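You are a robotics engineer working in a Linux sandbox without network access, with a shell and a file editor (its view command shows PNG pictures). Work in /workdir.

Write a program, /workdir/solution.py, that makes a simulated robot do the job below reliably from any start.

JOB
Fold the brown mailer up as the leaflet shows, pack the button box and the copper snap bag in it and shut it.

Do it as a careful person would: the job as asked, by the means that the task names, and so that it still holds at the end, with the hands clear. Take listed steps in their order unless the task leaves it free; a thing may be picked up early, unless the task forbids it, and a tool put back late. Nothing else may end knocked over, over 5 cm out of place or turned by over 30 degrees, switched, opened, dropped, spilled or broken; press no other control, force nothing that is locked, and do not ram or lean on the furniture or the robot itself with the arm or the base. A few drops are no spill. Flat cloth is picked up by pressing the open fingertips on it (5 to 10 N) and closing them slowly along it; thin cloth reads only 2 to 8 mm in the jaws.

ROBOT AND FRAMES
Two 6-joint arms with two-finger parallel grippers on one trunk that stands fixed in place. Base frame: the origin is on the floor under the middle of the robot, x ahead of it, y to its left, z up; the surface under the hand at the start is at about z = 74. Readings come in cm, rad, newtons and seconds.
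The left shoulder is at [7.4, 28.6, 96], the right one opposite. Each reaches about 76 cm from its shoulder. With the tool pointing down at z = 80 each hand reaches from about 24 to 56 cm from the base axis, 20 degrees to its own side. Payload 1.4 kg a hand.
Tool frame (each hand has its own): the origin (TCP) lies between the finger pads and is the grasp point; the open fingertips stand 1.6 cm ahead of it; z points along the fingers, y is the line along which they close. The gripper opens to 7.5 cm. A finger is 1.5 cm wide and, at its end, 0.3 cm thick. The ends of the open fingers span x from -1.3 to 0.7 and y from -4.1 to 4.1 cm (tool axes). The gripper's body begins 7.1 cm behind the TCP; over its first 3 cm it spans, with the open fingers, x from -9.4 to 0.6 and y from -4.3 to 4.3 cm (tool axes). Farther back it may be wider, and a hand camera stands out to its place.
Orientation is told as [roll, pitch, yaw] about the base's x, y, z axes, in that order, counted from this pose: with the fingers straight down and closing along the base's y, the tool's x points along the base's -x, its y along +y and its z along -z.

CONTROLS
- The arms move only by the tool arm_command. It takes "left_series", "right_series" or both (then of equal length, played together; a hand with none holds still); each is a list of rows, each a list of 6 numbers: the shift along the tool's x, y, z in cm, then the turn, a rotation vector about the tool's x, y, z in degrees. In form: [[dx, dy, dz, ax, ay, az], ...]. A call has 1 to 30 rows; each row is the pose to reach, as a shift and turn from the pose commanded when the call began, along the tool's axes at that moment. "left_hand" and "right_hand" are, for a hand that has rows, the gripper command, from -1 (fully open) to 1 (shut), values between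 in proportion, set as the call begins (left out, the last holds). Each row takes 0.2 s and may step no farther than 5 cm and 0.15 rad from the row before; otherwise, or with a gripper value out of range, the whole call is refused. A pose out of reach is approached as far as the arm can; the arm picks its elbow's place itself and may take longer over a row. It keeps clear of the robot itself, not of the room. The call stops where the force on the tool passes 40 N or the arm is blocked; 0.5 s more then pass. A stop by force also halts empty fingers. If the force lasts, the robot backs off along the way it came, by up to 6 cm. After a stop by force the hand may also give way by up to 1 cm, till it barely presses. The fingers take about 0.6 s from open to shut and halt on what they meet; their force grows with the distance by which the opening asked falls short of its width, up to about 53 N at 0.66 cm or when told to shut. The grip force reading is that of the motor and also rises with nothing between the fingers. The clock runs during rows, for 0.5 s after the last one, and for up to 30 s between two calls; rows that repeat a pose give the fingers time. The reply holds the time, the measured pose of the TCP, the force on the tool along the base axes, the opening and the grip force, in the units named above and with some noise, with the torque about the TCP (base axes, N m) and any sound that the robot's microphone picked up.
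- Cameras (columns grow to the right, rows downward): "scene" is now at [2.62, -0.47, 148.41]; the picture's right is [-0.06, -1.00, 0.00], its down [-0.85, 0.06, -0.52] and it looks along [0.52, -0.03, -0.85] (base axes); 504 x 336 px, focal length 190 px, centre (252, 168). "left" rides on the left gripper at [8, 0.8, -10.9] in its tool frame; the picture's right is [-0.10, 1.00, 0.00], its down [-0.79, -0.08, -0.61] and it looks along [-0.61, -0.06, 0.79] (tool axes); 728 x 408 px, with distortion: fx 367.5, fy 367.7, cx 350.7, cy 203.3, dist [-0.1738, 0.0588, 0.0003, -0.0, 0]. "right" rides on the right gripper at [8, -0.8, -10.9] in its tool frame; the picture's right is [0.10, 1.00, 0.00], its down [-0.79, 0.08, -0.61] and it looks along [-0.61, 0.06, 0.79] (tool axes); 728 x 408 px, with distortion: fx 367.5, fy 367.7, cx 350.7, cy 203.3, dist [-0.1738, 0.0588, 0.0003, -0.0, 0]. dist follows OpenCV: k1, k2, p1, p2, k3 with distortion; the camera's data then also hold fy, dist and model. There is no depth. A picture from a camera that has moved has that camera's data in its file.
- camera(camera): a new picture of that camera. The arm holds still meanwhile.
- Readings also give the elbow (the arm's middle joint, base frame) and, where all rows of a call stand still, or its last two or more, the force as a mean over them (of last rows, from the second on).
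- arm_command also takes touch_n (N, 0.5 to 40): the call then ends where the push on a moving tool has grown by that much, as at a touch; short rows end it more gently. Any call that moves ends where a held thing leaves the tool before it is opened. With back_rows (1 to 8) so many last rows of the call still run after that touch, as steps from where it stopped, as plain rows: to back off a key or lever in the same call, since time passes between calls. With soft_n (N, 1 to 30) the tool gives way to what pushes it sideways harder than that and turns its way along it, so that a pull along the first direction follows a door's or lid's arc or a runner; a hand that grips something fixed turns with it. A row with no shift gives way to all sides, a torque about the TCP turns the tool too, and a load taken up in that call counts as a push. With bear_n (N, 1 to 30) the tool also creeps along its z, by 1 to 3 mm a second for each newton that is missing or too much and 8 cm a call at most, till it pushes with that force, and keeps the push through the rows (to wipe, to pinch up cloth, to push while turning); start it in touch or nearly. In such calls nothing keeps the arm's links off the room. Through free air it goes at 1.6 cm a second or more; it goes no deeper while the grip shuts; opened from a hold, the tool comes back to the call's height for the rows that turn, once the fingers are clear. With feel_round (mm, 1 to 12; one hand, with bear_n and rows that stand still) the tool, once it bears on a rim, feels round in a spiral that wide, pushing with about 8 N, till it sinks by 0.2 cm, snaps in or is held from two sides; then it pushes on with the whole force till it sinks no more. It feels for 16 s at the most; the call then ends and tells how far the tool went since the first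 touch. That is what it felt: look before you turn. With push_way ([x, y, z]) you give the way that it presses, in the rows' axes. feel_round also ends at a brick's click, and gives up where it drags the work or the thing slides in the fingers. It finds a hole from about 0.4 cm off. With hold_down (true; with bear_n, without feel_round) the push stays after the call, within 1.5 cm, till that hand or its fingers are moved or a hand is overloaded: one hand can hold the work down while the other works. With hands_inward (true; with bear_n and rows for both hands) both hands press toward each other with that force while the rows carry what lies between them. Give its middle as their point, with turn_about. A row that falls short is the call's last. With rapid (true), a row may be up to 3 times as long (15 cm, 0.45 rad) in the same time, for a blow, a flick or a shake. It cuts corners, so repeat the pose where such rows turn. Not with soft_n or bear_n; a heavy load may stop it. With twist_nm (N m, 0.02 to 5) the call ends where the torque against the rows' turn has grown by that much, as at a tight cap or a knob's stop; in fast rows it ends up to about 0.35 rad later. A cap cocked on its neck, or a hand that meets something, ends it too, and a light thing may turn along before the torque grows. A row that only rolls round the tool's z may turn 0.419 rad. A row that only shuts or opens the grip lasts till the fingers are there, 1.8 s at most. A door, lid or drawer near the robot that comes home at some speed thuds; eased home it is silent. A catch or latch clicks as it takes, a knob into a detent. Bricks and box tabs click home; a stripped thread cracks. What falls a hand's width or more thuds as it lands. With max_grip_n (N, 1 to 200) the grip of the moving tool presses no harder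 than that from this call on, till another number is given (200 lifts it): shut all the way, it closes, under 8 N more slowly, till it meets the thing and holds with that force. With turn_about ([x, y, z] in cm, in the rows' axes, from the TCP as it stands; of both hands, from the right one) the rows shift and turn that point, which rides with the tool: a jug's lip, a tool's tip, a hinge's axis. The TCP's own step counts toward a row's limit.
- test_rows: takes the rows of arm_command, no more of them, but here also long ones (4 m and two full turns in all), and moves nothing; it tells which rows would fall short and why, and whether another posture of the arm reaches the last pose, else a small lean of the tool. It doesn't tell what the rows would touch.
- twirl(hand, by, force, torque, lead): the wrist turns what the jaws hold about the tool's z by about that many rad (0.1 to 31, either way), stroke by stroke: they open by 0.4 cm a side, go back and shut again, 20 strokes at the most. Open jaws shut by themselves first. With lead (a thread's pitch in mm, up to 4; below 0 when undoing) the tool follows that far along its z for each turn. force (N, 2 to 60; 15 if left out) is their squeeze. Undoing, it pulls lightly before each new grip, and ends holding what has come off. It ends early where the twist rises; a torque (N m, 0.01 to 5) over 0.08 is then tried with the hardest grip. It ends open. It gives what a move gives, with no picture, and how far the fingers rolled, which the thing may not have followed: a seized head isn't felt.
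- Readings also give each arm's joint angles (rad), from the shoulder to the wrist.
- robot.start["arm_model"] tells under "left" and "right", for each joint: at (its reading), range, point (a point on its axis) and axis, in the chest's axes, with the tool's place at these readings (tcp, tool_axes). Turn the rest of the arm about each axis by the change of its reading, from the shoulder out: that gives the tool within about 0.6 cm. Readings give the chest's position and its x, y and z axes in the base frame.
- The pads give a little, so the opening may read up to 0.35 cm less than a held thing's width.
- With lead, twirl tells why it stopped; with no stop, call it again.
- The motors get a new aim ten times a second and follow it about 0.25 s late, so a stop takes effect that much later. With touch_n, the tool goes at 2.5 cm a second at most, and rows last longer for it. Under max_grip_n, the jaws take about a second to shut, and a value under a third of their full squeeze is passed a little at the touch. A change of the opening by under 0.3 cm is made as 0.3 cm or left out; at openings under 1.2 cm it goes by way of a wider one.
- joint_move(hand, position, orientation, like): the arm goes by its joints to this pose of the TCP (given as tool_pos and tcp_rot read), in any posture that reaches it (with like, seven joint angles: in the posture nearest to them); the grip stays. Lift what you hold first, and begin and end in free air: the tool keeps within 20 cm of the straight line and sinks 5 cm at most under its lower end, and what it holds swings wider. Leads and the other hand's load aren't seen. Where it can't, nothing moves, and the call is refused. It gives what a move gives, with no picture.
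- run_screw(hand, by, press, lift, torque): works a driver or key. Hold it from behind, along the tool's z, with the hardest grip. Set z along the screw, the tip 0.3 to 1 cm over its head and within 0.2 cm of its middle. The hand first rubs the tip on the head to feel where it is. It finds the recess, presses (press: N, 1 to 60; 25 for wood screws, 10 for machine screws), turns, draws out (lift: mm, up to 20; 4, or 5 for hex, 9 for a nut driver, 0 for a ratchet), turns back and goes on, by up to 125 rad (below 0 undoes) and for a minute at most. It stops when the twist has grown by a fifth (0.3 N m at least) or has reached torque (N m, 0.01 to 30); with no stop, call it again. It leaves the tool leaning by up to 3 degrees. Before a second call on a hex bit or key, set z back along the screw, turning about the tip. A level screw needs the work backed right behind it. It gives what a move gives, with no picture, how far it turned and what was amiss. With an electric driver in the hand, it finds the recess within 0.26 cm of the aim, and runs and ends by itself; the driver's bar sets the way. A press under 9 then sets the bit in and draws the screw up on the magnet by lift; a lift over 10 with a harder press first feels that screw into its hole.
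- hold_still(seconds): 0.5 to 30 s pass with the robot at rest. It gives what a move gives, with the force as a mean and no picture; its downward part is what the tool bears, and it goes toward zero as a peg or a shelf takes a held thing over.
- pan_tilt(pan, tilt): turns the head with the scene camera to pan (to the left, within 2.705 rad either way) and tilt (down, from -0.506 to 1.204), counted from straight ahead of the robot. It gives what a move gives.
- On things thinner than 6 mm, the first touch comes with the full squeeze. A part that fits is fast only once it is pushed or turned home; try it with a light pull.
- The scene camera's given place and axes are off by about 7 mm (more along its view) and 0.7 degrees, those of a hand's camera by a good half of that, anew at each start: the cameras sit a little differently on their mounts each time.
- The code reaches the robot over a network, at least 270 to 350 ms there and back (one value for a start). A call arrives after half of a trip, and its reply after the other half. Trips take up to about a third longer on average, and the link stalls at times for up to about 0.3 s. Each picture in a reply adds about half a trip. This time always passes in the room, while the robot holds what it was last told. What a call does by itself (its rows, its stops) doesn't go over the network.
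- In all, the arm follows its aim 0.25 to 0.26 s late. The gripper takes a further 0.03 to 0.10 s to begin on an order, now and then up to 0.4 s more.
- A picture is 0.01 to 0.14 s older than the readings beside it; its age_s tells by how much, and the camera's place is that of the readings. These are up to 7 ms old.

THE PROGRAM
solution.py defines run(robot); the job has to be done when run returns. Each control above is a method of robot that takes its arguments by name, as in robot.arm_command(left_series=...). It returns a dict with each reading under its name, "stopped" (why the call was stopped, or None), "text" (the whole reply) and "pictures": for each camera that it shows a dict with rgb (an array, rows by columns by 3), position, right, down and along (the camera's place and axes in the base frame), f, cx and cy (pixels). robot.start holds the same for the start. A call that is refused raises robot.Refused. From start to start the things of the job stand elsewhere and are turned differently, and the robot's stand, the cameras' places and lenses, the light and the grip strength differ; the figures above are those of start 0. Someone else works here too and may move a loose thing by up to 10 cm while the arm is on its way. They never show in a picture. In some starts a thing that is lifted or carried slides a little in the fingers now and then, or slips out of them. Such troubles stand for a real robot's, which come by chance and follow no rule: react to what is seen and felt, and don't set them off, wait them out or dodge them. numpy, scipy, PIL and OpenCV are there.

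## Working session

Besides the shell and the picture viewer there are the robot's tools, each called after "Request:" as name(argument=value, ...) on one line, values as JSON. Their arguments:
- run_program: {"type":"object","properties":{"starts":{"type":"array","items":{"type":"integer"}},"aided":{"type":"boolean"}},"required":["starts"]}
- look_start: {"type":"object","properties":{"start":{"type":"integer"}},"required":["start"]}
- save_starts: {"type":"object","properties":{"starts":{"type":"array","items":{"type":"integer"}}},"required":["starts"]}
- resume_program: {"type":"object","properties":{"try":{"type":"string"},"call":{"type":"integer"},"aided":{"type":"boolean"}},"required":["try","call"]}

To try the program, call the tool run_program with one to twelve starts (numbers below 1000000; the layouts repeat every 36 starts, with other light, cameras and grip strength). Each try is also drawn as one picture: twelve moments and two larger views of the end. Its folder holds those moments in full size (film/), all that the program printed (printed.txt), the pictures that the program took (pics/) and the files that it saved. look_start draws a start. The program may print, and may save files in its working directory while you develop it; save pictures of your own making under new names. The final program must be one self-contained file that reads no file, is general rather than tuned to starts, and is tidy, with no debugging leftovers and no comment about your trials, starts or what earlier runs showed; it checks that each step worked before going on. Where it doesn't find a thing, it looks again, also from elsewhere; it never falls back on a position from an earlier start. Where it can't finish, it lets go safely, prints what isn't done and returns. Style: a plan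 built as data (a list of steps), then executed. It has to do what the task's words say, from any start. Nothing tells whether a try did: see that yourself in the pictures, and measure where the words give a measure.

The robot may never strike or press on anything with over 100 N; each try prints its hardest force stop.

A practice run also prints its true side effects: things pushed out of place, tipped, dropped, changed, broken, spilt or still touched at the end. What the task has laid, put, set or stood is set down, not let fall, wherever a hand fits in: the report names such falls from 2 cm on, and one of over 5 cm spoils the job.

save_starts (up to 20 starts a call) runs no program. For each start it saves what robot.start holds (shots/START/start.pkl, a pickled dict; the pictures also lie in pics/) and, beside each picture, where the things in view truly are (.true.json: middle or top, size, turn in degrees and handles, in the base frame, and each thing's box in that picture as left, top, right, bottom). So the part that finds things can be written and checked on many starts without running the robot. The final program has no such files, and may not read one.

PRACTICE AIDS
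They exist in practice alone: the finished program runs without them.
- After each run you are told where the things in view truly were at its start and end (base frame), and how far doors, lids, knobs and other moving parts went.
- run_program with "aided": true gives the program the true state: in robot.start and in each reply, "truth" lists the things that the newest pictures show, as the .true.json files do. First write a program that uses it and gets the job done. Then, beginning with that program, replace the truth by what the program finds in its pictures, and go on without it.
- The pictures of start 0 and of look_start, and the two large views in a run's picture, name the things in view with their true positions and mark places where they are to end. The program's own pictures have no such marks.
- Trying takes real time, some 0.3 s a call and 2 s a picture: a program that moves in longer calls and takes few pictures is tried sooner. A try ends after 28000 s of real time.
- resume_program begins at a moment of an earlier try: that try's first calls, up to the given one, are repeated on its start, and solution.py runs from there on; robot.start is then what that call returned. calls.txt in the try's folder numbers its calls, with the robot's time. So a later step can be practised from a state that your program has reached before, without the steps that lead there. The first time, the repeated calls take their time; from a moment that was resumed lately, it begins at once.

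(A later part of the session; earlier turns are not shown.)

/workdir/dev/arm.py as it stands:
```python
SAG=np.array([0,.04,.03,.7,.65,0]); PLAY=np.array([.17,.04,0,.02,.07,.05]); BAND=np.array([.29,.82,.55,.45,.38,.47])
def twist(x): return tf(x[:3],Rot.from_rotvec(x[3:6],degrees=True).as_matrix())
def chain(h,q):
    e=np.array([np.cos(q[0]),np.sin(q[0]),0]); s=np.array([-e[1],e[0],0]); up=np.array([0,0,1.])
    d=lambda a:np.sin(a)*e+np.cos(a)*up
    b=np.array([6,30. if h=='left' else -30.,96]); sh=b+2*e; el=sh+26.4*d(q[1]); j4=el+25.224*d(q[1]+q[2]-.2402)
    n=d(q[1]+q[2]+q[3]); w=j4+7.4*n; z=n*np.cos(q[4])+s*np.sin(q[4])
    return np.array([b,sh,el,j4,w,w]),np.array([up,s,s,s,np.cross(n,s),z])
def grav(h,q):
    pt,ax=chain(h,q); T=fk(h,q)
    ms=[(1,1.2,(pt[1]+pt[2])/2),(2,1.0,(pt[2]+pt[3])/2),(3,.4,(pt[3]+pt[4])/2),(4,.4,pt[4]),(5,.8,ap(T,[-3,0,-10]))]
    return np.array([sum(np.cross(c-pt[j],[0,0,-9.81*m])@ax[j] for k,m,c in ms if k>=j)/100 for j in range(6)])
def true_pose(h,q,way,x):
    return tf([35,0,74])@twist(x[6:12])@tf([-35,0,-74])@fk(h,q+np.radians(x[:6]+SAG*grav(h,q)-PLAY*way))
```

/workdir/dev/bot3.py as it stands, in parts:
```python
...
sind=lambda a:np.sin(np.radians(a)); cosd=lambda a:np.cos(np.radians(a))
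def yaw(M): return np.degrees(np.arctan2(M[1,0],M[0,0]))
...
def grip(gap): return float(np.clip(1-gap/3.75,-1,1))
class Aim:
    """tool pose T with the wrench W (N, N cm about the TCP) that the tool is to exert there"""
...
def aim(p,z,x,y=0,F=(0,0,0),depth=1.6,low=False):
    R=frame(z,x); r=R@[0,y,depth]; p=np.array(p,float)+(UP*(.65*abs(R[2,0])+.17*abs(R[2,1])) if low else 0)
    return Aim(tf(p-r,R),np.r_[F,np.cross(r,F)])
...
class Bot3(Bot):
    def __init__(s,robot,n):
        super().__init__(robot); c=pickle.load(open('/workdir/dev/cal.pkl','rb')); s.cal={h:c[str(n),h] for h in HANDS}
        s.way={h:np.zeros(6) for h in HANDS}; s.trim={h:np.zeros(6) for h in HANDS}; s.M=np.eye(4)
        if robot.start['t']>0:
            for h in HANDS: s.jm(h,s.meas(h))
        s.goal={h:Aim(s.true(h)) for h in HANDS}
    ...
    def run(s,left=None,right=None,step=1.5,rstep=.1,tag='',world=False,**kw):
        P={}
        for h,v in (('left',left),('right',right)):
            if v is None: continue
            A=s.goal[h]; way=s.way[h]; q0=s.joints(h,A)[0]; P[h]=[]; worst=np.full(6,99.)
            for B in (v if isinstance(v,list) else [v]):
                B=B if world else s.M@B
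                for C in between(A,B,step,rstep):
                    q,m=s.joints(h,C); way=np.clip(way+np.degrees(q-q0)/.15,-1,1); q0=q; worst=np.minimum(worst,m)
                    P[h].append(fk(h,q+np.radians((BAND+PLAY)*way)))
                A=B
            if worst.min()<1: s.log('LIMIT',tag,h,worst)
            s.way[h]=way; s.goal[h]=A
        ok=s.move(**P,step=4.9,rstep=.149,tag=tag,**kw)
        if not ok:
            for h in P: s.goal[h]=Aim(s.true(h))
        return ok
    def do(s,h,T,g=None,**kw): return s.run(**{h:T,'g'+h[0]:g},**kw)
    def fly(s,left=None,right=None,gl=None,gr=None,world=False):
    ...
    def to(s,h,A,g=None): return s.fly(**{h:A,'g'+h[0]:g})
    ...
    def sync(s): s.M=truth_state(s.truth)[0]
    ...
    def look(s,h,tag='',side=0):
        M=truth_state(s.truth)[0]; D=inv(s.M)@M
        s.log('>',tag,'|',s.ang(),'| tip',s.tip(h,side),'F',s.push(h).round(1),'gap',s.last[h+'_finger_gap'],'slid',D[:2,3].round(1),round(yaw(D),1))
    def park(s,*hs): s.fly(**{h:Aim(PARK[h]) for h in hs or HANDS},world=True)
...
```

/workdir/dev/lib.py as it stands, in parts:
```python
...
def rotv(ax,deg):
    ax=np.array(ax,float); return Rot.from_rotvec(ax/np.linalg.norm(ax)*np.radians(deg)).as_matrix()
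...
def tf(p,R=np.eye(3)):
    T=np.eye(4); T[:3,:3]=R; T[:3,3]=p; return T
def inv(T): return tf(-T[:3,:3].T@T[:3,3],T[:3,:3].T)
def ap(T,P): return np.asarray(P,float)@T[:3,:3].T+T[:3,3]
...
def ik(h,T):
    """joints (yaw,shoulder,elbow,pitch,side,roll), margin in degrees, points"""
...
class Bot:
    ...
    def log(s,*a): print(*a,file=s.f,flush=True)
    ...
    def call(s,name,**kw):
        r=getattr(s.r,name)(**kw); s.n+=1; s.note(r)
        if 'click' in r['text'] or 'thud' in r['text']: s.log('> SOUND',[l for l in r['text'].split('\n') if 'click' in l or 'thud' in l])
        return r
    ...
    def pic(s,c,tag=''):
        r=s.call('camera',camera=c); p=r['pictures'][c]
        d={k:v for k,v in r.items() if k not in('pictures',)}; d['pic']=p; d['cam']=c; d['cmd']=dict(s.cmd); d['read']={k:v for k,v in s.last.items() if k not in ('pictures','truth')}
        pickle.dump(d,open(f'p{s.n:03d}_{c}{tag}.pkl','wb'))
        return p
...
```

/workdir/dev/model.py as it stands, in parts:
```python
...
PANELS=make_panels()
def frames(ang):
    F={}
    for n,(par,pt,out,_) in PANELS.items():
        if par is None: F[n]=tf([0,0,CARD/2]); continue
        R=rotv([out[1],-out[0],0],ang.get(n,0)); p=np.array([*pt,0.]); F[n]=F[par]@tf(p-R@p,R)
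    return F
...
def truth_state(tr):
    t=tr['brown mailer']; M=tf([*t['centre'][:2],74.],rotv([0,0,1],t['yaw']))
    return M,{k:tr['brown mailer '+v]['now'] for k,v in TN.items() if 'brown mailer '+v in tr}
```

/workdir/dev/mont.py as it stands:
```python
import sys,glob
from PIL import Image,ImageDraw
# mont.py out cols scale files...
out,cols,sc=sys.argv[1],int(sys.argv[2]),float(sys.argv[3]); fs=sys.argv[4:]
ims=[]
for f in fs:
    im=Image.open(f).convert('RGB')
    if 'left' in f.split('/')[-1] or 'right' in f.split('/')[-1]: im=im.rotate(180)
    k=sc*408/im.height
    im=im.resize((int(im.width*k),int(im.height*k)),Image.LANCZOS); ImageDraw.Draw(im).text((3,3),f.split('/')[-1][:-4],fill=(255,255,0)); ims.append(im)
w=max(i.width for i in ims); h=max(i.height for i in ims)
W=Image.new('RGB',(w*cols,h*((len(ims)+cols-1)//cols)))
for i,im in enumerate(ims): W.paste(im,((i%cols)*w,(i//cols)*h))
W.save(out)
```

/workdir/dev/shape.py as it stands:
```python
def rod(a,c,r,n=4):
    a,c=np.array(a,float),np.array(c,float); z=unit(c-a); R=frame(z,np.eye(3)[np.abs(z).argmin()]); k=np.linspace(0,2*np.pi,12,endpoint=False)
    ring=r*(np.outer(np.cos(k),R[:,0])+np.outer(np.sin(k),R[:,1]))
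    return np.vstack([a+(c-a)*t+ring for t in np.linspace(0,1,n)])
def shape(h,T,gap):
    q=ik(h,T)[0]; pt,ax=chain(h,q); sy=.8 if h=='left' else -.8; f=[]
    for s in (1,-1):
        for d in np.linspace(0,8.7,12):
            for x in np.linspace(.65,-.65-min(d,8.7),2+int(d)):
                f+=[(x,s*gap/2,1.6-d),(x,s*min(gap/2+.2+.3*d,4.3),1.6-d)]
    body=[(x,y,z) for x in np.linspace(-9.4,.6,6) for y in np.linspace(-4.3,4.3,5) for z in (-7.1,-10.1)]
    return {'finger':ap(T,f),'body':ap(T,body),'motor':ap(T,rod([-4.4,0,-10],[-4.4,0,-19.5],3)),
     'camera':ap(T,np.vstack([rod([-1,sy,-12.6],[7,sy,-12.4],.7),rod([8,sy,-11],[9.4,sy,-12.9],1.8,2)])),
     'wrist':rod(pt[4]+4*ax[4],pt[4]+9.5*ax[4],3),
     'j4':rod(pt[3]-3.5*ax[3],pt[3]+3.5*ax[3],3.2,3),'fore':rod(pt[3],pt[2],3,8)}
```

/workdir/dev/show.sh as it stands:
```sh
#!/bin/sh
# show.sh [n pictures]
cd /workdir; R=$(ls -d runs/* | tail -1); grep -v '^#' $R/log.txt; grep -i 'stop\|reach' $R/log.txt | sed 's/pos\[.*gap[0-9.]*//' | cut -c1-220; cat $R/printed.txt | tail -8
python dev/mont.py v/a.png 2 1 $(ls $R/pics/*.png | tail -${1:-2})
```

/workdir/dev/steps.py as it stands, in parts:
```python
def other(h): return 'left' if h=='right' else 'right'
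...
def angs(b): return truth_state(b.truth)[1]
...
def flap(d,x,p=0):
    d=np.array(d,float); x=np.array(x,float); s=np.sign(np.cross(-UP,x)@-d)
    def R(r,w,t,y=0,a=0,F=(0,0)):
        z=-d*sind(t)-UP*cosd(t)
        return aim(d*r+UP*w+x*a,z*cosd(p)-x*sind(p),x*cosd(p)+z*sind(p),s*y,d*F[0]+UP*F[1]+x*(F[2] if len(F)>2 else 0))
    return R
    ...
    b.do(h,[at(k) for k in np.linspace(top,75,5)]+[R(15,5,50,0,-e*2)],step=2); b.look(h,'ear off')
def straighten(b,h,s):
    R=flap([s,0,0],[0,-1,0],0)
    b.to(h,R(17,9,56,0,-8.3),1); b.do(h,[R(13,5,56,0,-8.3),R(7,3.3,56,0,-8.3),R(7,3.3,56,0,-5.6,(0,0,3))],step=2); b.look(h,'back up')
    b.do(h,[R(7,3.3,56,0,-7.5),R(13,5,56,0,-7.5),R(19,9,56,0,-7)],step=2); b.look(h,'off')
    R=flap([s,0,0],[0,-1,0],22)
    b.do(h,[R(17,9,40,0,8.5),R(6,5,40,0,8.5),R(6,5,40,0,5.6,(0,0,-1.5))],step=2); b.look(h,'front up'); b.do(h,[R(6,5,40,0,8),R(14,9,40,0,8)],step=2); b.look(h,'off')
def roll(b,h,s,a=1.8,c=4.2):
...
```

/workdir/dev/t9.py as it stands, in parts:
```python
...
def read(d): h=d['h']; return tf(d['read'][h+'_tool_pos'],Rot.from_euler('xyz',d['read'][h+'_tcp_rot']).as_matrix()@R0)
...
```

```bash
cd /workdir; cat >> dev/shape.py <<'E'
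def poly_dist(poly,q):
    a=np.array(poly)[None]; c=np.roll(a,-1,1); x,y=q[:,:1],q[:,1:2]
    ins=(((a[...,1]>y)!=(c[...,1]>y))&(x<a[...,0]+(y-a[...,1])*(c[...,0]-a[...,0])/(c[...,1]-a[...,1]+1e-12))).sum(1)%2==1
    d=c-a; w=q[:,None,:2]-a; t=np.clip((w*d).sum(-1)/((d*d).sum(-1)+1e-12),0,1); e=np.linalg.norm(w-t[...,None]*d,axis=-1).min(1)
    return np.where(ins,0,e),ins
def clear(h,T,gap,M,ang,lim=1.5,skip=()):
    """parts that come nearer than lim to a panel (negative: through it)"""
    F=frames(ang); out={}
    for n,P in shape(h,T,gap).items():
        for k,Fk in F.items():
            if k in skip or (n,k) in skip: continue
            q=ap(inv(M@Fk),P); e,ins=poly_dist(PANELS[k][3],q); d=np.hypot(e,q[:,2]).min()-.15
            if ins.any() and q[ins,2].min()<0<q[ins,2].max(): d=-min(-q[ins,2].min(),q[ins,2].max())
            if d<lim: out[n+'/'+k]=round(float(d),1)
        if P[:,2].min()<74+lim and n!='finger': out[n+'/table']=round(float(P[:,2].min()-74),1)
    return out
E
cat > dev/t14.py <<'E'
exec(''.join(open('dev/'+f).read() for f in ('lib.py','model.py','arm.py','bot3.py','steps.py','shape.py')))
ang=dict(front=88,back=88,tuck=25,fearR=88,fearL=88,bearR=88,bearL=88)
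for X in (41,43.5):
    M=tf([X,0,74],rotv(UP,-90)); s=-1
    for t in (33,45):
      for p in (0,10,20):
        for v in (-.7,):
            z=np.array([-s*sind(t)*cosd(p),sind(p),-cosd(t)*cosd(p)]); A=M@aim([s*2,v,.3],z,[s,0,0],low=True)
            print(X,t,p,v,round(ik('left',A.T)[1].min()),clear('left',A.T,0,M,ang,2.5,['base']))
    for p in (22,30):
      for a in (1,2):
        R=flap([1,0,0],[0,-1,0],p); A=M@R(8.5,2.1,0,0,a); print('pinch',p,a,round(ik('right',A.T)[1].min()),clear('right',A.T,1,M,ang,2.5,['base','fearR','bearR','outerR']),ap(A.T,[8,0,-10.9]))
E
python dev/t14.py
```

```text
41 33 0 -0.7 61 {'finger/front': 2.1, 'finger/bearL': 2.0, 'finger/fearL': 1.8, 'body/front': 1.3, 'body/back': 2.1, 'body/lid': 1.7, 'body/tuck': 2.0, 'body/bearL': 1.8, 'body/fearL': 1.8, 'body/wingL': 1.7, 'motor/tuck': 2.3, 'wrist/lid': 1.4, 'wrist/tuck': -3.1, 'wrist/wingL': 2.2}
41 33 10 -0.7 58 {'finger/front': 0.7, 'finger/fearL': 1.4, 'body/front': 0.9, 'body/fearL': 1.6, 'wrist/tuck': -0.9}
41 33 20 -0.7 49 {'finger/front': -0.7, 'finger/fearL': 1.5, 'body/front': 0.1, 'body/fearL': 1.4}
41 45 0 -0.7 49 {'finger/front': 1.7, 'finger/bearL': 0.5, 'finger/fearL': 0.3, 'body/front': 0.3, 'body/back': 1.6, 'body/lid': 1.7, 'body/tuck': 2.0, 'body/bearL': 0.2, 'body/fearL': 0.3, 'body/wingL': 1.7, 'camera/topL': 2.3, 'camera/innerL': 1.9, 'camera/table': 2.2, 'wrist/lid': 1.1, 'wrist/tuck': -1.7, 'wrist/wingL': 1.0}
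41 45 10 -0.7 50 {'finger/front': 0.3, 'finger/bearL': 1.4, 'finger/fearL': -0.0, 'body/front': -0.9, 'body/bearL': 1.6, 'body/fearL': -0.1, 'camera/innerL': 2.3, 'wrist/tuck': 0.3}
41 45 20 -0.7 41 {'finger/front': -1.0, 'finger/bearL': 2.3, 'finger/fearL': 0.2, 'body/front': -1.9, 'body/fearL': 0.1}
pinch 22 1 64 {'finger/front': 1.7, 'finger/lid': 1.1, 'finger/wingR': 1.1, 'body/lid': 1.0, 'body/tuck': 1.9, 'body/wingR': 1.0, 'wrist/tuck': -1.5} [27.9  -8.5  84.69]
pinch 22 2 61 {'finger/front': 0.9, 'finger/lid': 2.1, 'finger/wingR': 2.1, 'body/lid': 2.0, 'body/wingR': 2.0, 'wrist/tuck': -0.5} [26.9  -8.5  84.69]
pinch 30 1 55 {'finger/front': 1.0, 'wrist/tuck': 1.1} [26.82 -8.5  82.93]
pinch 30 2 53 {'finger/front': 0.2, 'wrist/tuck': 2.1} [25.82 -8.5  82.93]
43.5 33 0 -0.7 60 {'finger/front': 2.1, 'finger/bearL': 2.0, 'finger/fearL': 1.8, 'body/front': 1.3, 'body/back': 2.1, 'body/lid': 1.7, 'body/tuck': 2.0, 'body/bearL': 1.8, 'body/fearL': 1.8, 'body/wingL': 1.7, 'motor/tuck': 2.3, 'wrist/lid': 1.3, 'wrist/tuck': -3.0, 'wrist/wingL': 2.1}
43.5 33 10 -0.7 63 {'finger/front': 0.7, 'finger/fearL': 1.4, 'body/front': 0.9, 'body/fearL': 1.6, 'wrist/tuck': -1.0}
43.5 33 20 -0.7 55 {'finger/front': -0.7, 'finger/fearL': 1.5, 'body/front': 0.1, 'body/fearL': 1.4}
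43.5 45 0 -0.7 49 {'finger/front': 1.7, 'finger/bearL': 0.5, 'finger/fearL': 0.3, 'body/front': 0.3, 'body/back': 1.6, 'body/lid': 1.7, 'body/tuck': 2.0, 'body/bearL': 0.2, 'body/fearL': 0.3, 'body/wingL': 1.7, 'camera/topL': 2.3, 'camera/innerL': 1.9, 'camera/table': 2.2, 'wrist/lid': 1.1, 'wrist/tuck': -1.6, 'wrist/wingL': 0.9}
43.5 45 10 -0.7 56 {'finger/front': 0.3, 'finger/bearL': 1.4, 'finger/fearL': -0.0, 'body/front': -0.9, 'body/bearL': 1.6, 'body/fearL': -0.1, 'camera/innerL': 2.3, 'wrist/tuck': 0.4}
43.5 45 20 -0.7 46 {'finger/front': -1.0, 'finger/bearL': 2.3, 'finger/fearL': 0.2, 'body/front': -1.9, 'body/fearL': 0.1}
pinch 22 1 69 {'finger/front': 1.7, 'finger/lid': 1.1, 'finger/wingR': 1.1, 'body/lid': 1.0, 'body/tuck': 1.9, 'body/wingR': 1.0, 'wrist/tuck': -1.6} [30.4  -8.5  84.69]
pinch 22 2 67 {'finger/front': 0.9, 'finger/lid': 2.1, 'finger/wingR': 2.1, 'body/lid': 2.0, 'body/wingR': 2.0, 'wrist/tuck': -0.7} [29.4  -8.5  84.69]
pinch 30 1 61 {'finger/front': 1.0, 'wrist/tuck': 1.0} [29.32 -8.5  82.93]
pinch 30 2 59 {'finger/front': 0.2, 'wrist/tuck': 2.0} [28.32 -8.5  82.93]
```

```bash
cd /workdir/dev; python - <<'E'
s=open('bot3.py').read()
s=s.replace("""                A=B
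            if worst""","""                    s.near(h,C.T,tag)
                A=B
            if worst""")
s=s.replace("""    def do(s,h,T""","""    def near(s,h,T,tag):
        if 'brown mailer' not in s.truth: return
        c=clear(h,T,s.last[h+'_finger_gap'],s.M,truth_state(s.truth)[1],.6,SKIP)
        o='left' if h=='right' else 'right'; A=np.vstack(list(shape(h,T,s.last[h+'_finger_gap']).values())); B=np.vstack(list(shape(o,s.goal[o].T,s.last[o+'_finger_gap']).values()))
        d=cKDTree(A).query(B)[0].min()
        if d<2: c['hands']=round(d,1)
        for k,v in c.items(): s.close[k]=min(v,s.close.get(k,9))
    def do(s,h,T""")
s=s.replace("s.M=np.eye(4)\n","s.M=np.eye(4); s.close={}\n")
s=s.replace("round(yaw(D),1))","round(yaw(D),1),s.close or ''); s.close={}")
s="from scipy.spatial import cKDTree\nSKIP=['base']+[('finger',k+n) for k in ('outer','top','inner','fear','bear') for n in 'LR']\n"+s
open('bot3.py','w').write(s)
s=open('steps.py').read()
a=s.index('def straighten')
s=s[:a]+'''def hold3(b,h,s,f=10,t=22):
    """grip the front wall from side s and press it down"""
    z=np.array([-s*sind(t),0,-cosd(t)]); k=angs(b)['front']
    A=lambda k,F=0,back=0:aim(np.array([s*3.,-5.17-4.8*cosd(k),4.])-z*back,z,[s*-1,0,0],F=(0,0,-F))
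    b.to(h,A(k,0,7),grip(2.6)); b.do(h,[A(k),A(90)]); b.do(h,[A(90)]*3,1,max_grip_n=200); b.do(h,A(90,f)); b.look(h,'hold')
    def release(): b.do(h,A(90)); b.do(h,[A(90)]*2,grip(2)); b.do(h,A(90,0,8),step=2.5)
    return release
def straighten(b,h,s):
    R=flap([s,0,0],[0,-1,0],0)
    b.to(h,R(19,9,56,0,-8.3),1); b.do(h,[R(13,5,56,0,-8.3),R(7,3.3,56,0,-8.3),R(7,3.3,56,0,-5.6,(0,0,3))],step=2); b.look(h,'back up')
    b.do(h,[R(7,3.3,56,0,-7.5),R(13,5,56,0,-7.5),R(19,9,56,0,-7)],step=2); b.look(h,'off')
def roll(b,h,s,release,a=1.2,c=4.2):
    R=flap([s,0,0],[0,-1,0],28); n='R' if s>0 else 'L'; k=angs(b)['inner'+n]; e=lambda a:np.array([cosd(a),sind(a)])
    def at(o,f,t,gap=0,M=8,c=c,tp=None):
        tp=min(90,max(8,f-k-5)) if tp is None else tp; P=np.array([8.83,.15])+6.1*e(o)+.67*e(o+tp)+c*e(o+f)+.25*e(o+f-90)
        d=P-[8.83,.15] if o<90 else c*e(o+f); F=M*np.array([-d[1],d[0]])/(d@d)
        return R(*P,t,gap/2,a,F)
    f0=k+13
    b.to(h,R(25,7,55,0,a),1); b.do(h,[R(23.5,.8,55,0,a),R(20,.8,55,0,a)],step=1.2)
    b.do(h,[at(o,f0,55,c=4.5) for o in range(0,86,12)]); b.look(h,'o84')
    b.do(h,[at(o,f0,55,M=0) for o in range(72,10,-12)],step=3); b.look(h,'back')
    g=3.3
    b.do(h,[at(22,k,50,g,0)]*2,grip(g),step=2)
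    b.do(h,[at(o,f0,45,g) for o in (40,55,70,80,91)]); b.look(h,'o91',s)
    b.do(h,[at(91,f,t,g,tp=15) for f,t in ((50,30),(65,15),(80,0))]); b.look(h,'level',s); release(); b.log('> call',b.n)
    for F in (5,10,15): b.do(h,R(7.3,6.35,-3,-g/2,a,(0,-F))); b.look(h,f'press {F}',s)
    b.call('hold_still',seconds=4)
    b.do(h,at(90,90,-12,g,tp=85)); b.look(h,'eased',s)
    for g in (4.4,5.5): b.do(h,[at(90,90,-12,g,tp=85)],grip(g)); b.look(h,'wider',s)
    b.do(h,[at(90,f,t,g,tp=88) for f,t in ((108,-5),(125,0))]); b.look(h,'35 down',s)
    b.do(h,[at(90,135,0,4.4,tp=88)]*2,grip(4.4),max_grip_n=25); b.look(h,'backed',s)
    b.do(h,[at(90,152,0,3.2,tp=88)]*2,grip(3.2)); b.look(h,'60 down',s)
    G=R(8.5,2.1,0,0,a)
    b.do(h,[G]*6,1); b.look(h,'shut',s)
    b.do(h,[G]*6,1,max_grip_n=200); b.look(h,'hard',s)
    b.do(h,[G]*3,grip(3),max_grip_n=200); b.look(h,'opened',s); b.do(h,R(8.5,9,0,0,a+3),step=2.5)
'''
open('steps.py','w').write(s)
E
cat > e14.py <<'E'
def run(robot):
    b=Bot3(robot,31); b.sync(); s,h,n=1,'right','R'
    rel=hold3(b,other(h),-s); straighten(b,h,s); b.log('> call',b.n)
    roll(b,h,s,lambda:(rel(),b.park(other(h)))); b.park(); b.pic('scene'); b.look(h,'end')
E
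sed -i 's/z,\[s\*-1,0,0\]/z,[-s,0,0]/' steps.py; grep -n "def hold2" -A3 steps.py; sh mk.sh lib.py model.py arm.py shape.py bot3.py steps.py e14.py
```

```text
55:def hold2(b,h,s,f=12):
56-    """press the base from side s"""
57-    t=33; z=np.array([-s*sind(t),0,-cosd(t)]); A=lambda w,F=0,back=0:aim(np.array([s*2,-.7,.3+w])-z*back,z,[s,0,0],F=(0,0,-F),low=True)
58-    b.to(h,A(3,0,9),1); b.do(h,[A(1),A(0),A(0,f)]); b.look(h,'hold')
```

```bash
cd /workdir/dev; sed -i 's/z,\[-s,0,0\],F=(0,0,-F))/z,[s,0,0],F=(0,0,-F))/; s/def hold3(b,h,s,f=10,t=22)/def hold3(b,h,s,f=10,t=40)/' steps.py; sh mk.sh lib.py model.py arm.py shape.py bot3.py steps.py e14.py
```

```text
(no output)
```

Request:
resume_program(try="045_start31", call=133, aided=true)

```text
start 31: the program ran to its end; ended at 430 s after 36 calls; force stops 0; side effects: none; picture: runs/049_start31/film.png
truly, at the start (base frame, cm): brown mailer middle [46.1, 10.5, 74.1], turned 17.0 degrees; button box middle [44.4, -37.6, 74.9], turned -140.0 degrees; brown mailer inside top [46.0, 10.9, 74.3], turned 17.0 degrees; copper snap bag middle [41.7, 44.8, 74.9], turned 41.0 degrees; knurled mast rod middle [31.5, -51.0, 81.0], turned -90.0 degrees; plain mast rod middle [31.5, -56.5, 81.0], turned -90.0 degrees; teal thread cone middle [41.5, -49.2, 79.6], turned 120.0 degrees; peg block middle [31.5, -56.0, 75.2], turned -90.0 degrees; brown mailer left lid wing middle [31.8, 23.1, 74.1], turned to 0.0 degrees (shut 90.0, open 0.0); orange thread cone middle [41.5, -58.5, 79.6], turned -20.0 degrees; brown mailer left back ear middle [33.5, 15.0, 74.1], turned to 0.0 degrees (shut 90.0, open 0.0); black thumb nut middle [31.5, -61.5, 76.1], turned -90.0 degrees; brown mailer lid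 middle [41.3, 26.0, 74.1], turned to -0.0 degrees (shut 90.0, open 0.0); brown mailer tuck flap middle [39.1, 33.3, 74.1], turned to -0.0 degrees (shut 90.0, open 0.0); purple thread cone middle [51.0, -49.2, 79.6], turned 50.0 degrees; brown mailer back wall middle [43.7, 18.3, 74.1], turned to -0.0 degrees (shut 90.0, open 0.0)
truly, at the end (base frame, cm): brown mailer middle [37.5, -11.4, 74.1], turned -76.0 degrees; button box middle [44.4, -37.6, 74.9], turned -140.0 degrees; brown mailer inside top [37.9, -11.3, 74.3], turned -76.0 degrees; copper snap bag middle [41.7, 44.8, 74.9], turned 41.0 degrees; knurled mast rod middle [31.5, -51.0, 81.0], turned -90.0 degrees; brown mailer right inner wall middle [40.4, -22.7, 82.2], turned to 52.9 degrees (shut 90.0, open 0.0); plain mast rod middle [31.5, -56.5, 81.0], turned -90.0 degrees; teal thread cone middle [41.5, -49.2, 79.6], turned 120.0 degrees; brown mailer right wall top middle [40.7, -23.9, 79.2], turned to 12.3 degrees (shut 90.0, open 0.0); brown mailer right front ear middle [36.7, -20.6, 77.2], turned to 85.4 degrees (shut 90.0, open 0.0); peg block middle [31.5, -56.0, 75.2], turned -90.0 degrees; brown mailer right outer wall middle [40.2, -21.8, 76.5], turned to 50.8 degrees (shut 90.0, open 0.0); orange thread cone middle [41.5, -58.5, 79.6], turned -20.0 degrees; brown mailer right lid wing middle [48.0, -19.0, 84.8], turned to -1.3 degrees (shut 90.0, open 0.0); black thumb nut middle [31.5, -61.5, 76.1], turned -90.0 degrees; brown mailer right back ear middle [43.4, -19.1, 77.5], turned to 79.0 degrees (shut 90.0, open 0.0)
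truly, parts that move: brown mailer left lid wing turns from 90 (shut) to 0 (open) degrees: 0 at the start, -0.3 to 0 on the way, -0.3 at the end; brown mailer left back ear turns from 90 (shut) to 0 (open) degrees: 0 at the start, 0 to 78.7 on the way, 78.4 at the end; brown mailer lid turns from 90 (shut) to 0 (open) degrees: -0 at the start, -2.6 to -0 on the way, -0.8 at the end; brown mailer tuck flap turns from 90 (shut) to 0 (open) degrees: -0 at the start, -0 to 25.1 on the way, 25.1 at the end; brown mailer back wall turns from 90 (shut) to 0 (open) degrees: -0 at the start, -0 to 89.3 on the way, 74.5 at the end; brown mailer right inner wall turns from 90 (shut) to 0 (open) degrees: 18.6 at the start, 18.6 to 106 on the way, 52.9 at the end; brown mailer right wall top turns from 90 (shut) to 0 (open) degrees: -1 at the start, -1 to 32.3 on the way, 12.3 at the end; brown mailer right front ear turns from 90 (shut) to 0 (open) degrees: 85.4 at the start, 85.4 to 90 on the way, 85.4 at the end
```

```bash
sh /workdir/dev/show.sh 1
```

```text
> hold | front=90 back=70 tuck=25 innerR=19 bearR=79 fearR=85 bearL=79 fearL=94 | tip [-2.95 -5.32  3.85] F [ -0.5   0.  -10.1] gap 0.24 slid [-0.  -0.1] -0.0 {'finger/front': -2.0}
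> back up | front=90 back=89 lid=-3 tuck=25 innerR=19 bearR=79 fearR=85 bearL=79 fearL=94 | tip [7.78 6.08 3.63] F [-3.7 -2.9 -2.5] gap 0.0 slid [-0.2 -0.1] 1.0 {'finger/wingR': -2.1, 'body/wingR': -3.3, 'finger/back': -1.4}
> off | front=90 back=77 tuck=25 innerR=19 bearR=79 fearR=85 bearL=79 fearL=94 | tip [19.07  6.91  8.88] F [ 0.2 -0.2  0.1] gap 0.0 slid [-0.2 -0.1] 1.0 {'finger/back': 0.5, 'finger/wingR': 0.3, 'body/wingR': 0.2}
> call 9
> o84 | front=90 back=76 tuck=25 outerR=81 topR=7 innerR=32 bearR=86 fearR=89 bearL=79 fearL=94 | tip [ 7.75 -1.28 11.  ] F [-2.1  1.  -1.2] gap 0.0 slid [-0.2 -0.1] 1.0 
> back | front=90 back=76 tuck=25 outerR=38 innerR=20 bearR=79 fearR=85 bearL=79 fearL=94 | tip [18.66 -1.13  4.25] F [ 0.1 -0.1  0.2] gap 0.0 slid [-0.2 -0.1] 1.0 
> o91 | front=90 back=75 tuck=25 outerR=90 topR=6 innerR=30 bearR=90 fearR=90 bearL=79 fearL=94 | tip [ 6.48 -1.23 10.44] F [-1.3  0.5 -1.1] gap 3.3 slid [-0.2 -0.1] 1.0 
> level | front=90 back=75 tuck=25 outerR=90 topR=15 innerR=72 bearR=90 fearR=90 bearL=79 fearL=94 | tip [ 4.36 -1.2   7.66] F [ 0.5 -0.7 -0.2] gap 3.3 slid [-0.2 -0.1] 1.0 
> call 20
> press 5 | front=90 back=75 tuck=25 outerR=90 topR=14 innerR=81 bearR=90 fearR=90 bearL=79 fearL=94 | tip [ 4.33 -1.25  7.09] F [-1.1  1.3 -7.2] gap 3.3 slid [-0.2 -0.1] 1.0 {'finger/front': -1.4}
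> press 10 | front=90 back=75 tuck=25 outerR=90 topR=26 innerR=91 bearR=90 fearR=90 bearL=79 fearL=94 | tip [ 4.13 -1.16  6.89] F [ -1.7   0.9 -13.9] gap 3.3 slid [-0.2 -0.1] 1.0 
> press 15 | front=88 back=75 tuck=25 outerR=88 topR=32 innerR=106 bearR=89 fearR=89 bearL=79 fearL=94 | tip [ 3.97 -1.95  5.36] F [ -0.5  -1.3 -12.4] gap 3.3 slid [ 0.8 -0.4] 1.0 
> eased | front=87 back=74 tuck=25 outerR=51 topR=32 innerR=106 bearR=79 fearR=85 bearL=78 fearL=90 | tip [ 4.42 -1.87  5.59] F [ 0.  -0.7  1.8] gap 3.3 slid [11.3 -3.5] 13.0 
> wider | front=87 back=74 tuck=25 outerR=51 topR=32 innerR=106 bearR=79 fearR=85 bearL=78 fearL=90 | tip [ 4.35 -1.74  5.75] F [-0.  -0.1  0.3] gap 4.4 slid [11.3 -3.5] 13.0 
> wider | front=87 back=74 tuck=25 outerR=51 topR=32 innerR=106 bearR=79 fearR=85 bearL=78 fearL=90 | tip [ 4.5  -1.86  5.76] F [ 0.  -0.   0.1] gap 5.5 slid [11.3 -3.5] 13.0 
> 35 down | front=87 back=74 tuck=25 outerR=51 topR=32 innerR=53 bearR=79 fearR=85 bearL=78 fearL=90 | tip [ 5.89 -2.07  3.11] F [-0.2  0.2 -0.6] gap 5.5 slid [11.3 -3.5] 13.0 
> backed | front=87 back=74 tuck=25 outerR=51 topR=32 innerR=53 bearR=79 fearR=85 bearL=78 fearL=90 | tip [ 6.63 -2.23  2.27] F [ 0.   0.1 -0. ] gap 4.4 slid [11.3 -3.5] 13.0 
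> 60 down | front=87 back=74 tuck=25 outerR=51 topR=32 innerR=53 bearR=79 fearR=85 bearL=78 fearL=90 | tip [ 7.64 -2.05  1.7 ] F [-0.1  0.2 -0.2] gap 3.19 slid [11.3 -3.5] 13.0 
> shut | front=87 back=74 tuck=25 outerR=51 topR=32 innerR=53 bearR=79 fearR=85 bearL=78 fearL=90 | tip [ 8.59 -1.31  2.09] F [0. 0. 0.] gap 0.0 slid [11.3 -3.5] 13.0 {'body/innerR': 0.6}
> hard | front=87 back=74 tuck=25 outerR=51 topR=32 innerR=53 bearR=79 fearR=85 bearL=78 fearL=90 | tip [ 8.59 -1.31  2.1 ] F [0. 0. 0.] gap 0.0 slid [11.3 -3.5] 13.0 {'body/innerR': 0.6}
> opened | front=87 back=74 tuck=25 outerR=51 topR=32 innerR=53 bearR=79 fearR=85 bearL=78 fearL=90 | tip [ 7.11 -1.31  2.11] F [0. 0. 0.] gap 2.99 slid [11.3 -3.5] 13.0 {'body/innerR': 0.6}
> end | front=87 back=74 tuck=25 outerR=51 topR=12 innerR=53 bearR=79 fearR=85 bearL=78 fearL=90 | tip [ 37.86 -14.21  21.57] F [-0.1  0.   0. ] gap 2.99 slid [11.3 -3.5] 13.0 
```

```bash
cd /workdir/dev; python - <<'E'
s=open('steps.py').read()
a=s.index('def straighten')
s=s[:a]+'''def straighten(b,h,s,t=62):
    z=np.array([-s*sind(t),0,-cosd(t)]); k=angs(b)['back']; w=10.5
    A=lambda v,back=0:aim(np.array([s*6.3,v,w])-z*back,z,[s,0,0])
    v=5.17+(w+1.5)/np.tan(np.radians(k))-1
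    b.to(h,A(v,9),-1); b.do(h,[A(v),A(.6)],step=2); b.look(h,'back up')
    b.do(h,[A(5),A(5,9)],step=2); b.look(h,'off')
def roll(b,h,s,a=1.2,c=4.3):
    R=flap([s,0,0],[0,-1,0],28); n='R' if s>0 else 'L'; k=angs(b)['inner'+n]; e=lambda a:np.array([cosd(a),sind(a)])
    def at(o,f,t,gap=0,M=8,c=c,tp=None):
        tp=min(90,max(8,f-k-5)) if tp is None else tp; P=np.array([8.83,.15])+6.1*e(o)+.67*e(o+tp)+c*e(o+f)+.25*e(o+f-90)
        d=P-[8.83,.15] if o<90 else c*e(o+f); F=M*np.array([-d[1],d[0]])/(d@d)
        return R(*P,t,gap/2,a,F)
    def bear(A,f): F=np.array([-s*.2*f,0,-f]); return Aim(A.T,np.r_[F,np.cross([s*8.3,-a-1.5,6.5]-A.T[:3,3],F)])
    f0=k+13
    b.to(h,R(25,7,55,0,a),1); b.do(h,[R(23.5,.8,55,0,a),R(20,.8,55,0,a)],step=1.2)
    b.do(h,[at(o,f0,55) for o in [*range(0,86,12),91]]); b.look(h,'o91')
    b.do(h,[at(91,f,t,tp=20) for f,t in ((50,57),(70,60),(85,60))]); b.look(h,'level')
    for F in (15,22,27): b.do(h,bear(at(90,100,60,tp=85),F)); b.look(h,f'press {F}')
    b.call('hold_still',seconds=4); b.log('> call',b.n)
    b.do(h,[at(90,95,t,tp=75,M=5) for t in (55,-10)]); b.look(h,'eased',s)
    for g in (1.3,2.4,3.5,4.6,5.6): b.do(h,[at(90,92,-10,g,tp=75,M=5)],grip(g)); b.look(h,'wider',s)
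    b.do(h,[at(90,f,t,g,tp=80) for f,t in ((108,-5),(125,0))]); b.look(h,'35 down',s)
    b.do(h,[at(90,135,0,4.4,tp=88)]*2,grip(4.4),max_grip_n=25); b.look(h,'backed',s)
    b.do(h,[at(90,152,0,3.2,tp=88)]*2,grip(3.2)); b.look(h,'60 down',s)
    G=R(8.5,2.1,0,0,a)
    b.do(h,[G]*6,1); b.look(h,'shut',s)
    b.do(h,[G]*6,1,max_grip_n=200); b.look(h,'hard',s)
    b.do(h,[G]*3,grip(3),max_grip_n=200); b.look(h,'opened',s); b.do(h,R(8.5,9,0,0,a+3),step=2.5)
'''
s=s.replace("def hold3(b,h,s,f=10,t=40)","def hold3(b,h,s,f=10,t=45)").replace("np.array([s*3.,-5.17-4.8*cosd(k),4.])","np.array([s*5.,-5.17-4.8*cosd(k),4.2])")
open('steps.py','w').write(s)
E
cat > e14.py <<'E'
def run(robot):
    b=Bot3(robot,31); b.sync(); s,h,n=1,'right','R'
    rel=hold3(b,other(h),-s); straighten(b,h,s); b.log('> call',b.n)
    roll(b,h,s); rel(); b.park(); b.pic('scene'); b.look(h,'end')
E
sh mk.sh lib.py model.py arm.py shape.py bot3.py steps.py e14.py
```

```text
(no output)
```

Request:
resume_program(try="045_start31", call=133, aided=true)

```text
start 31: the program ran to its end; ended at 428 s after 35 calls; force stops 0; side effects: none; picture: runs/050_start31/film.png
truly, at the start (base frame, cm): brown mailer middle [46.1, 10.5, 74.1], turned 17.0 degrees; button box middle [44.4, -37.6, 74.9], turned -140.0 degrees; brown mailer inside top [46.0, 10.9, 74.3], turned 17.0 degrees; copper snap bag middle [41.7, 44.8, 74.9], turned 41.0 degrees; knurled mast rod middle [31.5, -51.0, 81.0], turned -90.0 degrees; plain mast rod middle [31.5, -56.5, 81.0], turned -90.0 degrees; teal thread cone middle [41.5, -49.2, 79.6], turned 120.0 degrees; peg block middle [31.5, -56.0, 75.2], turned -90.0 degrees; brown mailer left lid wing middle [31.8, 23.1, 74.1], turned to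 0.0 degrees (shut 90.0, open 0.0); orange thread cone middle [41.5, -58.5, 79.6], turned -20.0 degrees; brown mailer left back ear middle [33.5, 15.0, 74.1], turned to 0.0 degrees (shut 90.0, open 0.0); black thumb nut middle [31.5, -61.5, 76.1], turned -90.0 degrees; brown mailer lid middle [41.3, 26.0, 74.1], turned to -0.0 degrees (shut 90.0, open 0.0); brown mailer tuck flap middle [39.1, 33.3, 74.1], turned to -0.0 degrees (shut 90.0, open 0.0); purple thread cone middle [51.0, -49.2, 79.6], turned 50.0 degrees; brown mailer back wall middle [43.7, 18.3, 74.1], turned to -0.0 degrees (shut 90.0, open 0.0)
truly, at the end (base frame, cm): brown mailer middle [40.9, 0.0, 74.1], turned -89.0 degrees; button box middle [44.4, -37.6, 74.9], turned -140.0 degrees; brown mailer inside top [41.3, 0.0, 74.3], turned -89.0 degrees; copper snap bag middle [41.7, 44.8, 74.9], turned 41.0 degrees; knurled mast rod middle [31.5, -51.0, 81.0], turned -90.0 degrees; plain mast rod middle [31.5, -56.5, 81.0], turned -90.0 degrees; teal thread cone middle [41.5, -49.2, 79.6], turned 120.0 degrees; peg block middle [31.5, -56.0, 75.2], turned -90.0 degrees; orange thread cone middle [41.5, -58.5, 79.6], turned -20.0 degrees; black thumb nut middle [31.5, -61.5, 76.1], turned -90.0 degrees; purple thread cone middle [51.0, -49.2, 79.6], turned 50.0 degrees; brown mailer right inner wall middle [41.1, -14.3, 79.0], turned to 41.6 degrees (shut 90.0, open 0.0); brown mailer left inner wall middle [40.6, 18.6, 74.2], turned to -0.1 degrees (shut 90.0, open 0.0); brown mailer right wall top middle [41.1, -14.9, 75.9], turned to 50.3 degrees (shut 90.0, open 0.0); brown mailer left wall top middle [40.6, 15.3, 74.2], turned to -0.1 degrees (shut 90.0, open 0.0); yellow thread cone middle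 [51.0, -58.5, 79.6], turned -90.0 degrees
truly, parts that move: brown mailer left lid wing turns from 90 (shut) to 0 (open) degrees: 0 at the start, -0.3 to 0 on the way, -0.3 at the end; brown mailer left back ear turns from 90 (shut) to 0 (open) degrees: 0 at the start, 0 to 78.7 on the way, 78.6 at the end; brown mailer lid turns from 90 (shut) to 0 (open) degrees: -0 at the start, -1.4 to 0.6 on the way, 0.6 at the end; brown mailer tuck flap turns from 90 (shut) to 0 (open) degrees: -0 at the start, -0 to 25.1 on the way, 25.1 at the end; brown mailer back wall turns from 90 (shut) to 0 (open) degrees: -0 at the start, -0 to 92.7 on the way, 73.1 at the end; brown mailer right inner wall turns from 90 (shut) to 0 (open) degrees: 18.6 at the start, 18.6 to 75.9 on the way, 41.6 at the end; brown mailer right wall top turns from 90 (shut) to 0 (open) degrees: -1 at the start, -1 to 94.8 on the way, 50.3 at the end; brown mailer right front ear turns from 90 (shut) to 0 (open) degrees: 85.4 at the start, 82.5 to 101.6 on the way, 85.4 at the end
```

```bash
sh /workdir/dev/show.sh 1
```

```text
> hold | front=90 back=70 tuck=25 innerR=19 bearR=79 fearR=85 bearL=79 fearL=91 | tip [-4.93 -5.31  4.18] F [-0.6 -0.1 -9.9] gap 0.26 slid [-0.  -0.1] -0.0 {'finger/front': -2.0}
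> back up | front=90 back=93 tuck=25 innerR=19 bearR=79 fearR=85 bearL=79 fearL=91 | tip [ 6.26  0.9  10.53] F [-0.2 -0.  -0.1] gap 7.48 slid [-0.  -0.1] -0.0 {'finger/wingR': -3.5, 'finger/lid': -3.5, 'finger/tuck': -0.0}
> off | front=90 back=81 tuck=25 innerR=19 bearR=79 fearR=85 bearL=79 fearL=91 | tip [14.49  4.99 14.5 ] F [-0.1 -0.   0.4] gap 7.48 slid [-0.  -0.1] -0.0 {'finger/lid': -3.8, 'finger/wingR': -3.9}
> call 9
> o91 | front=89 back=78 tuck=25 outerR=90 topR=7 innerR=31 bearR=90 fearR=90 bearL=79 fearL=91 | tip [ 6.41 -1.27 10.5 ] F [-0.9  0.4 -0.4] gap 0.0 slid [-0.1 -0.1] -0.0 
> level | front=89 back=78 tuck=25 outerR=90 topR=19 innerR=75 bearR=90 fearR=90 bearL=79 fearL=91 | tip [ 4.45 -1.24  6.99] F [-2.1  1.2 -1.5] gap 0.0 slid [-0.1 -0.1] -0.0 
> press 15 | front=89 back=78 tuck=25 outerR=91 topR=50 innerR=61 bearR=91 fearR=94 bearL=79 fearL=91 | tip [ 3.79 -1.42  6.27] F [ -3.2  -0.4 -14.3] gap 0.0 slid [-0.1 -0.1] -0.0 
> press 22 | front=89 back=78 tuck=25 outerR=91 topR=63 innerR=46 bearR=94 fearR=99 bearL=79 fearL=91 | tip [ 3.63 -1.68  5.95] F [ -3.1  -1.2 -19.4] gap 0.0 slid [-0.1 -0.1] -0.0 
> press 27 | front=89 back=79 tuck=25 outerR=91 topR=69 innerR=42 bearR=95 fearR=102 bearL=79 fearL=91 | tip [ 3.58 -1.75  5.73] F [ -2.9  -1.9 -22.6] gap 0.0 slid [-0.1 -0.1] -0.0 
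> call 17
> eased | front=90 back=80 tuck=25 outerR=77 topR=56 innerR=58 bearR=86 fearR=88 bearL=79 fearL=91 | tip [ 3.9  -1.36  6.05] F [ 0.2 -0.2 -0. ] gap 0.0 slid [-0.1 -0.1] -0.0 {'hands': np.float64(1.4)}
> wider | front=90 back=80 tuck=25 outerR=72 topR=54 innerR=60 bearR=85 fearR=88 bearL=79 fearL=91 | tip [ 3.64 -1.33  6.35] F [ 0.2  0.3 -0.9] gap 1.3 slid [-0.1 -0.1] -0.0 {'hands': np.float64(1.9)}
> wider | front=90 back=80 tuck=25 outerR=66 topR=54 innerR=59 bearR=83 fearR=87 bearL=79 fearL=91 | tip [ 3.57 -1.28  6.51] F [ 0.2  0.4 -1. ] gap 2.4 slid [-0.1 -0.1] -0.0 
> wider | front=90 back=80 tuck=25 outerR=57 topR=55 innerR=59 bearR=80 fearR=87 bearL=79 fearL=91 | tip [ 3.73 -1.34  6.51] F [ 0.1  0.2 -0.5] gap 3.5 slid [-0.1 -0.1] -0.0 
> wider | front=90 back=80 tuck=25 outerR=47 topR=57 innerR=58 bearR=79 fearR=86 bearL=79 fearL=91 | tip [ 4.03 -1.44  6.35] F [-0.   0.  -0.2] gap 4.6 slid [-0.1 -0.1] -0.0 
> wider | front=90 back=80 tuck=25 outerR=42 topR=55 innerR=56 bearR=79 fearR=85 bearL=79 fearL=91 | tip [ 4.08 -1.48  6.26] F [-0.   0.  -0.4] gap 5.59 slid [-0.1 -0.1] -0.0 
> 35 down | front=90 back=81 tuck=25 outerR=16 topR=67 innerR=64 bearR=72 fearR=85 bearL=79 fearL=91 | tip [ 6.94 -1.62  3.69] F [-2.2  0.3 -3.2] gap 5.61 slid [-0.1 -0.1] -0.0 
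> backed | front=90 back=80 tuck=25 outerR=9 topR=79 innerR=74 bearR=83 fearR=86 bearL=79 fearL=91 | tip [ 7.8  -1.56  2.56] F [-1.7 -0.5 -2.1] gap 4.42 slid [-0.1 -0.1] -0.0 
> 60 down | front=90 back=79 tuck=25 topR=82 innerR=76 bearR=79 fearR=82 bearL=79 fearL=91 | tip [ 8.51 -1.66  2.04] F [-1.6  0.7 -3.4] gap 3.43 slid [-0.1 -0.1] -0.0 
> shut | front=89 back=75 tuck=25 outerR=4 topR=95 innerR=76 bearR=89 fearR=90 bearL=79 fearL=91 | tip [ 8.16 -1.42  2.33] F [0. 0. 0.] gap 0.64 slid [-0.1 -0.1] -0.0 
> hard | front=89 back=73 tuck=25 outerR=6 topR=92 innerR=71 bearR=87 fearR=90 bearL=79 fearL=91 | tip [ 8.28 -1.39  2.32] F [0. 0. 0.] gap 0.22 slid [-0.1 -0.1] -0.0 
> opened | front=89 back=73 tuck=25 topR=80 innerR=74 bearR=79 fearR=85 bearL=79 fearL=91 | tip [ 5.94 -1.55  2.52] F [1.3 0.6 0.4] gap 3.01 slid [-0.1 -0.1] -0.0 
> end | front=87 back=73 tuck=25 outerR=13 topR=50 innerR=42 bearR=79 fearR=85 bearL=79 fearL=91 | tip [ 37.92 -14.17  21.51] F [-0.1 -0.   0. ] gap 3.01 slid [0.  0.1] -0.0 {'finger/front': -1.2}
```

```bash
cd /workdir/dev; cat > e15.py <<'E'
def run(robot):
    b=Bot3(robot,31); b.sync(); s,h,n=1,'right','R'; a=1
    R=flap([s,0,0],[0,-1,0],22); G=lambda w,F=0,t=0:R(8.4,w,t,0,a,(0,-F))
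    b.do(h,[G(2.1)]*4,1,max_grip_n=25); b.look(h,'shut',s)
    b.do(h,[G(2.1)]*6,1,max_grip_n=200); b.look(h,'hard',s)
    b.call('hold_still',seconds=5); b.look(h,'hard',s)
    b.do(h,[G(2.1,20)]*3); b.look(h,'down',s)
    for i in range(3):
        b.do(h,[G(2.1,20)]*3,grip(1.9)); b.look(h,'loose',s)
        b.do(h,[G(1.5,20)]*4,1); b.look(h,'down',s)
    b.do(h,[G(2.1)]*3,grip(3)); b.look(h,'opened',s)
E
sed -i 's/        if robot.start\[.t.\]>0:/        if robot.start["t"]>0 and not os.path.exists("\/workdir\/dev\/nojm"):/' bot3.py; grep -n nojm bot3.py; sh mk.sh lib.py model.py arm.py shape.py bot3.py steps.py e15.py; sed -i 's/^def run(robot):/def run(robot):\n    robot.start["truth"]=robot.camera(camera="scene")["truth"]+robot.start["truth"]/' ../solution.py; tail -15 ../solution.py | head -4
```

```text
26:        if robot.start["t"]>0 and not os.path.exists("/workdir/dev/nojm"):
    b.do(h,[G]*6,1); b.look(h,'shut',s)
    b.do(h,[G]*6,1,max_grip_n=200); b.look(h,'hard',s)
    b.do(h,[G]*3,grip(3),max_grip_n=200); b.look(h,'opened',s); b.do(h,R(8.5,9,0,0,a+3),step=2.5)
def run(robot):
```

Request:
resume_program(try="045_start31", call=147, aided=true)

```text
start 31: the program ran to its end; ended at 403 s after 14 calls; force stops 0; side effects: order box is still touched; order box right side is still touched; order box right inner is still touched; picture: runs/051_start31/film.png
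truly, at the start (base frame, cm): brown mailer middle [46.1, 10.5, 74.1], turned 17.0 degrees; button box middle [44.4, -37.6, 74.9], turned -140.0 degrees; brown mailer inside top [46.0, 10.9, 74.3], turned 17.0 degrees; copper snap bag middle [41.7, 44.8, 74.9], turned 41.0 degrees; knurled mast rod middle [31.5, -51.0, 81.0], turned -90.0 degrees; plain mast rod middle [31.5, -56.5, 81.0], turned -90.0 degrees; teal thread cone middle [41.5, -49.2, 79.6], turned 120.0 degrees; peg block middle [31.5, -56.0, 75.2], turned -90.0 degrees; brown mailer left lid wing middle [31.8, 23.1, 74.1], turned to 0.0 degrees (shut 90.0, open 0.0); orange thread cone middle [41.5, -58.5, 79.6], turned -20.0 degrees; brown mailer left back ear middle [33.5, 15.0, 74.1], turned to 0.0 degrees (shut 90.0, open 0.0); black thumb nut middle [31.5, -61.5, 76.1], turned -90.0 degrees; brown mailer lid middle [41.3, 26.0, 74.1], turned to -0.0 degrees (shut 90.0, open 0.0); brown mailer tuck flap middle [39.1, 33.3, 74.1], turned to -0.0 degrees (shut 90.0, open 0.0); purple thread cone middle [51.0, -49.2, 79.6], turned 50.0 degrees; brown mailer back wall middle [43.7, 18.3, 74.1], turned to -0.0 degrees (shut 90.0, open 0.0)
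truly, at the end (base frame, cm): brown mailer middle [40.5, -2.4, 74.3], turned -87.0 degrees; brown mailer inside top [40.9, -2.4, 74.5], turned -87.0 degrees; copper snap bag middle [41.7, 44.8, 74.9], turned 41.0 degrees; brown mailer right front ear middle [37.4, -11.0, 77.8], turned to 89.3 degrees (shut 90.0, open 0.0); brown mailer right outer wall middle [40.9, -11.2, 77.5], turned to 89.5 degrees (shut 90.0, open 0.0); brown mailer right inner wall middle [40.8, -9.6, 78.3], turned to 114.2 degrees (shut 90.0, open 0.0); brown mailer left front ear middle [36.6, 6.2, 77.4], turned to 84.1 degrees (shut 90.0, open 0.0); brown mailer right wall top middle [40.9, -10.9, 80.8], turned to 44.1 degrees (shut 90.0, open 0.0); brown mailer left back ear middle [44.3, 6.8, 77.7], turned to 78.3 degrees (shut 90.0, open 0.0); brown mailer left outer wall middle [39.9, 9.5, 74.2], turned to 1.1 degrees (shut 90.0, open 0.0); brown mailer right back ear middle [45.1, -10.7, 78.0], turned to 89.2 degrees (shut 90.0, open 0.0); brown mailer front wall middle [34.7, -2.6, 77.3], turned to 78.9 degrees (shut 90.0, open 0.0); brown mailer back wall middle [46.8, -2.1, 77.1], turned to 66.3 degrees (shut 90.0, open 0.0); brown mailer left wall top middle [39.8, 12.8, 74.2], turned to -0.1 degrees (shut 90.0, open 0.0); brown mailer left inner wall middle [39.6, 16.1, 74.2], turned to -0.1 degrees (shut 90.0, open 0.0); brown mailer left lid wing middle [49.7, 8.1, 84.3], turned to -0.3 degrees (shut 90.0, open 0.0)
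truly, parts that move: brown mailer left lid wing turns from 90 (shut) to 0 (open) degrees: 0 at the start, -0.3 to 0 on the way, -0.3 at the end; brown mailer left back ear turns from 90 (shut) to 0 (open) degrees: 0 at the start, 0 to 78.7 on the way, 78.3 at the end; brown mailer lid turns from 90 (shut) to 0 (open) degrees: -0 at the start, -1.4 to -0 on the way, -0.7 at the end; brown mailer tuck flap turns from 90 (shut) to 0 (open) degrees: -0 at the start, -0 to 25.1 on the way, 25.1 at the end; brown mailer back wall turns from 90 (shut) to 0 (open) degrees: -0 at the start, -0 to 70 on the way, 66.3 at the end; brown mailer right inner wall turns from 90 (shut) to 0 (open) degrees: 18.6 at the start, 18.6 to 123.6 on the way, 114.2 at the end; brown mailer right wall top turns from 90 (shut) to 0 (open) degrees: -1 at the start, -1 to 57.7 on the way, 44.1 at the end; brown mailer right front ear turns from 90 (shut) to 0 (open) degrees: 85.4 at the start, 85.4 to 105.6 on the way, 89.3 at the end
```

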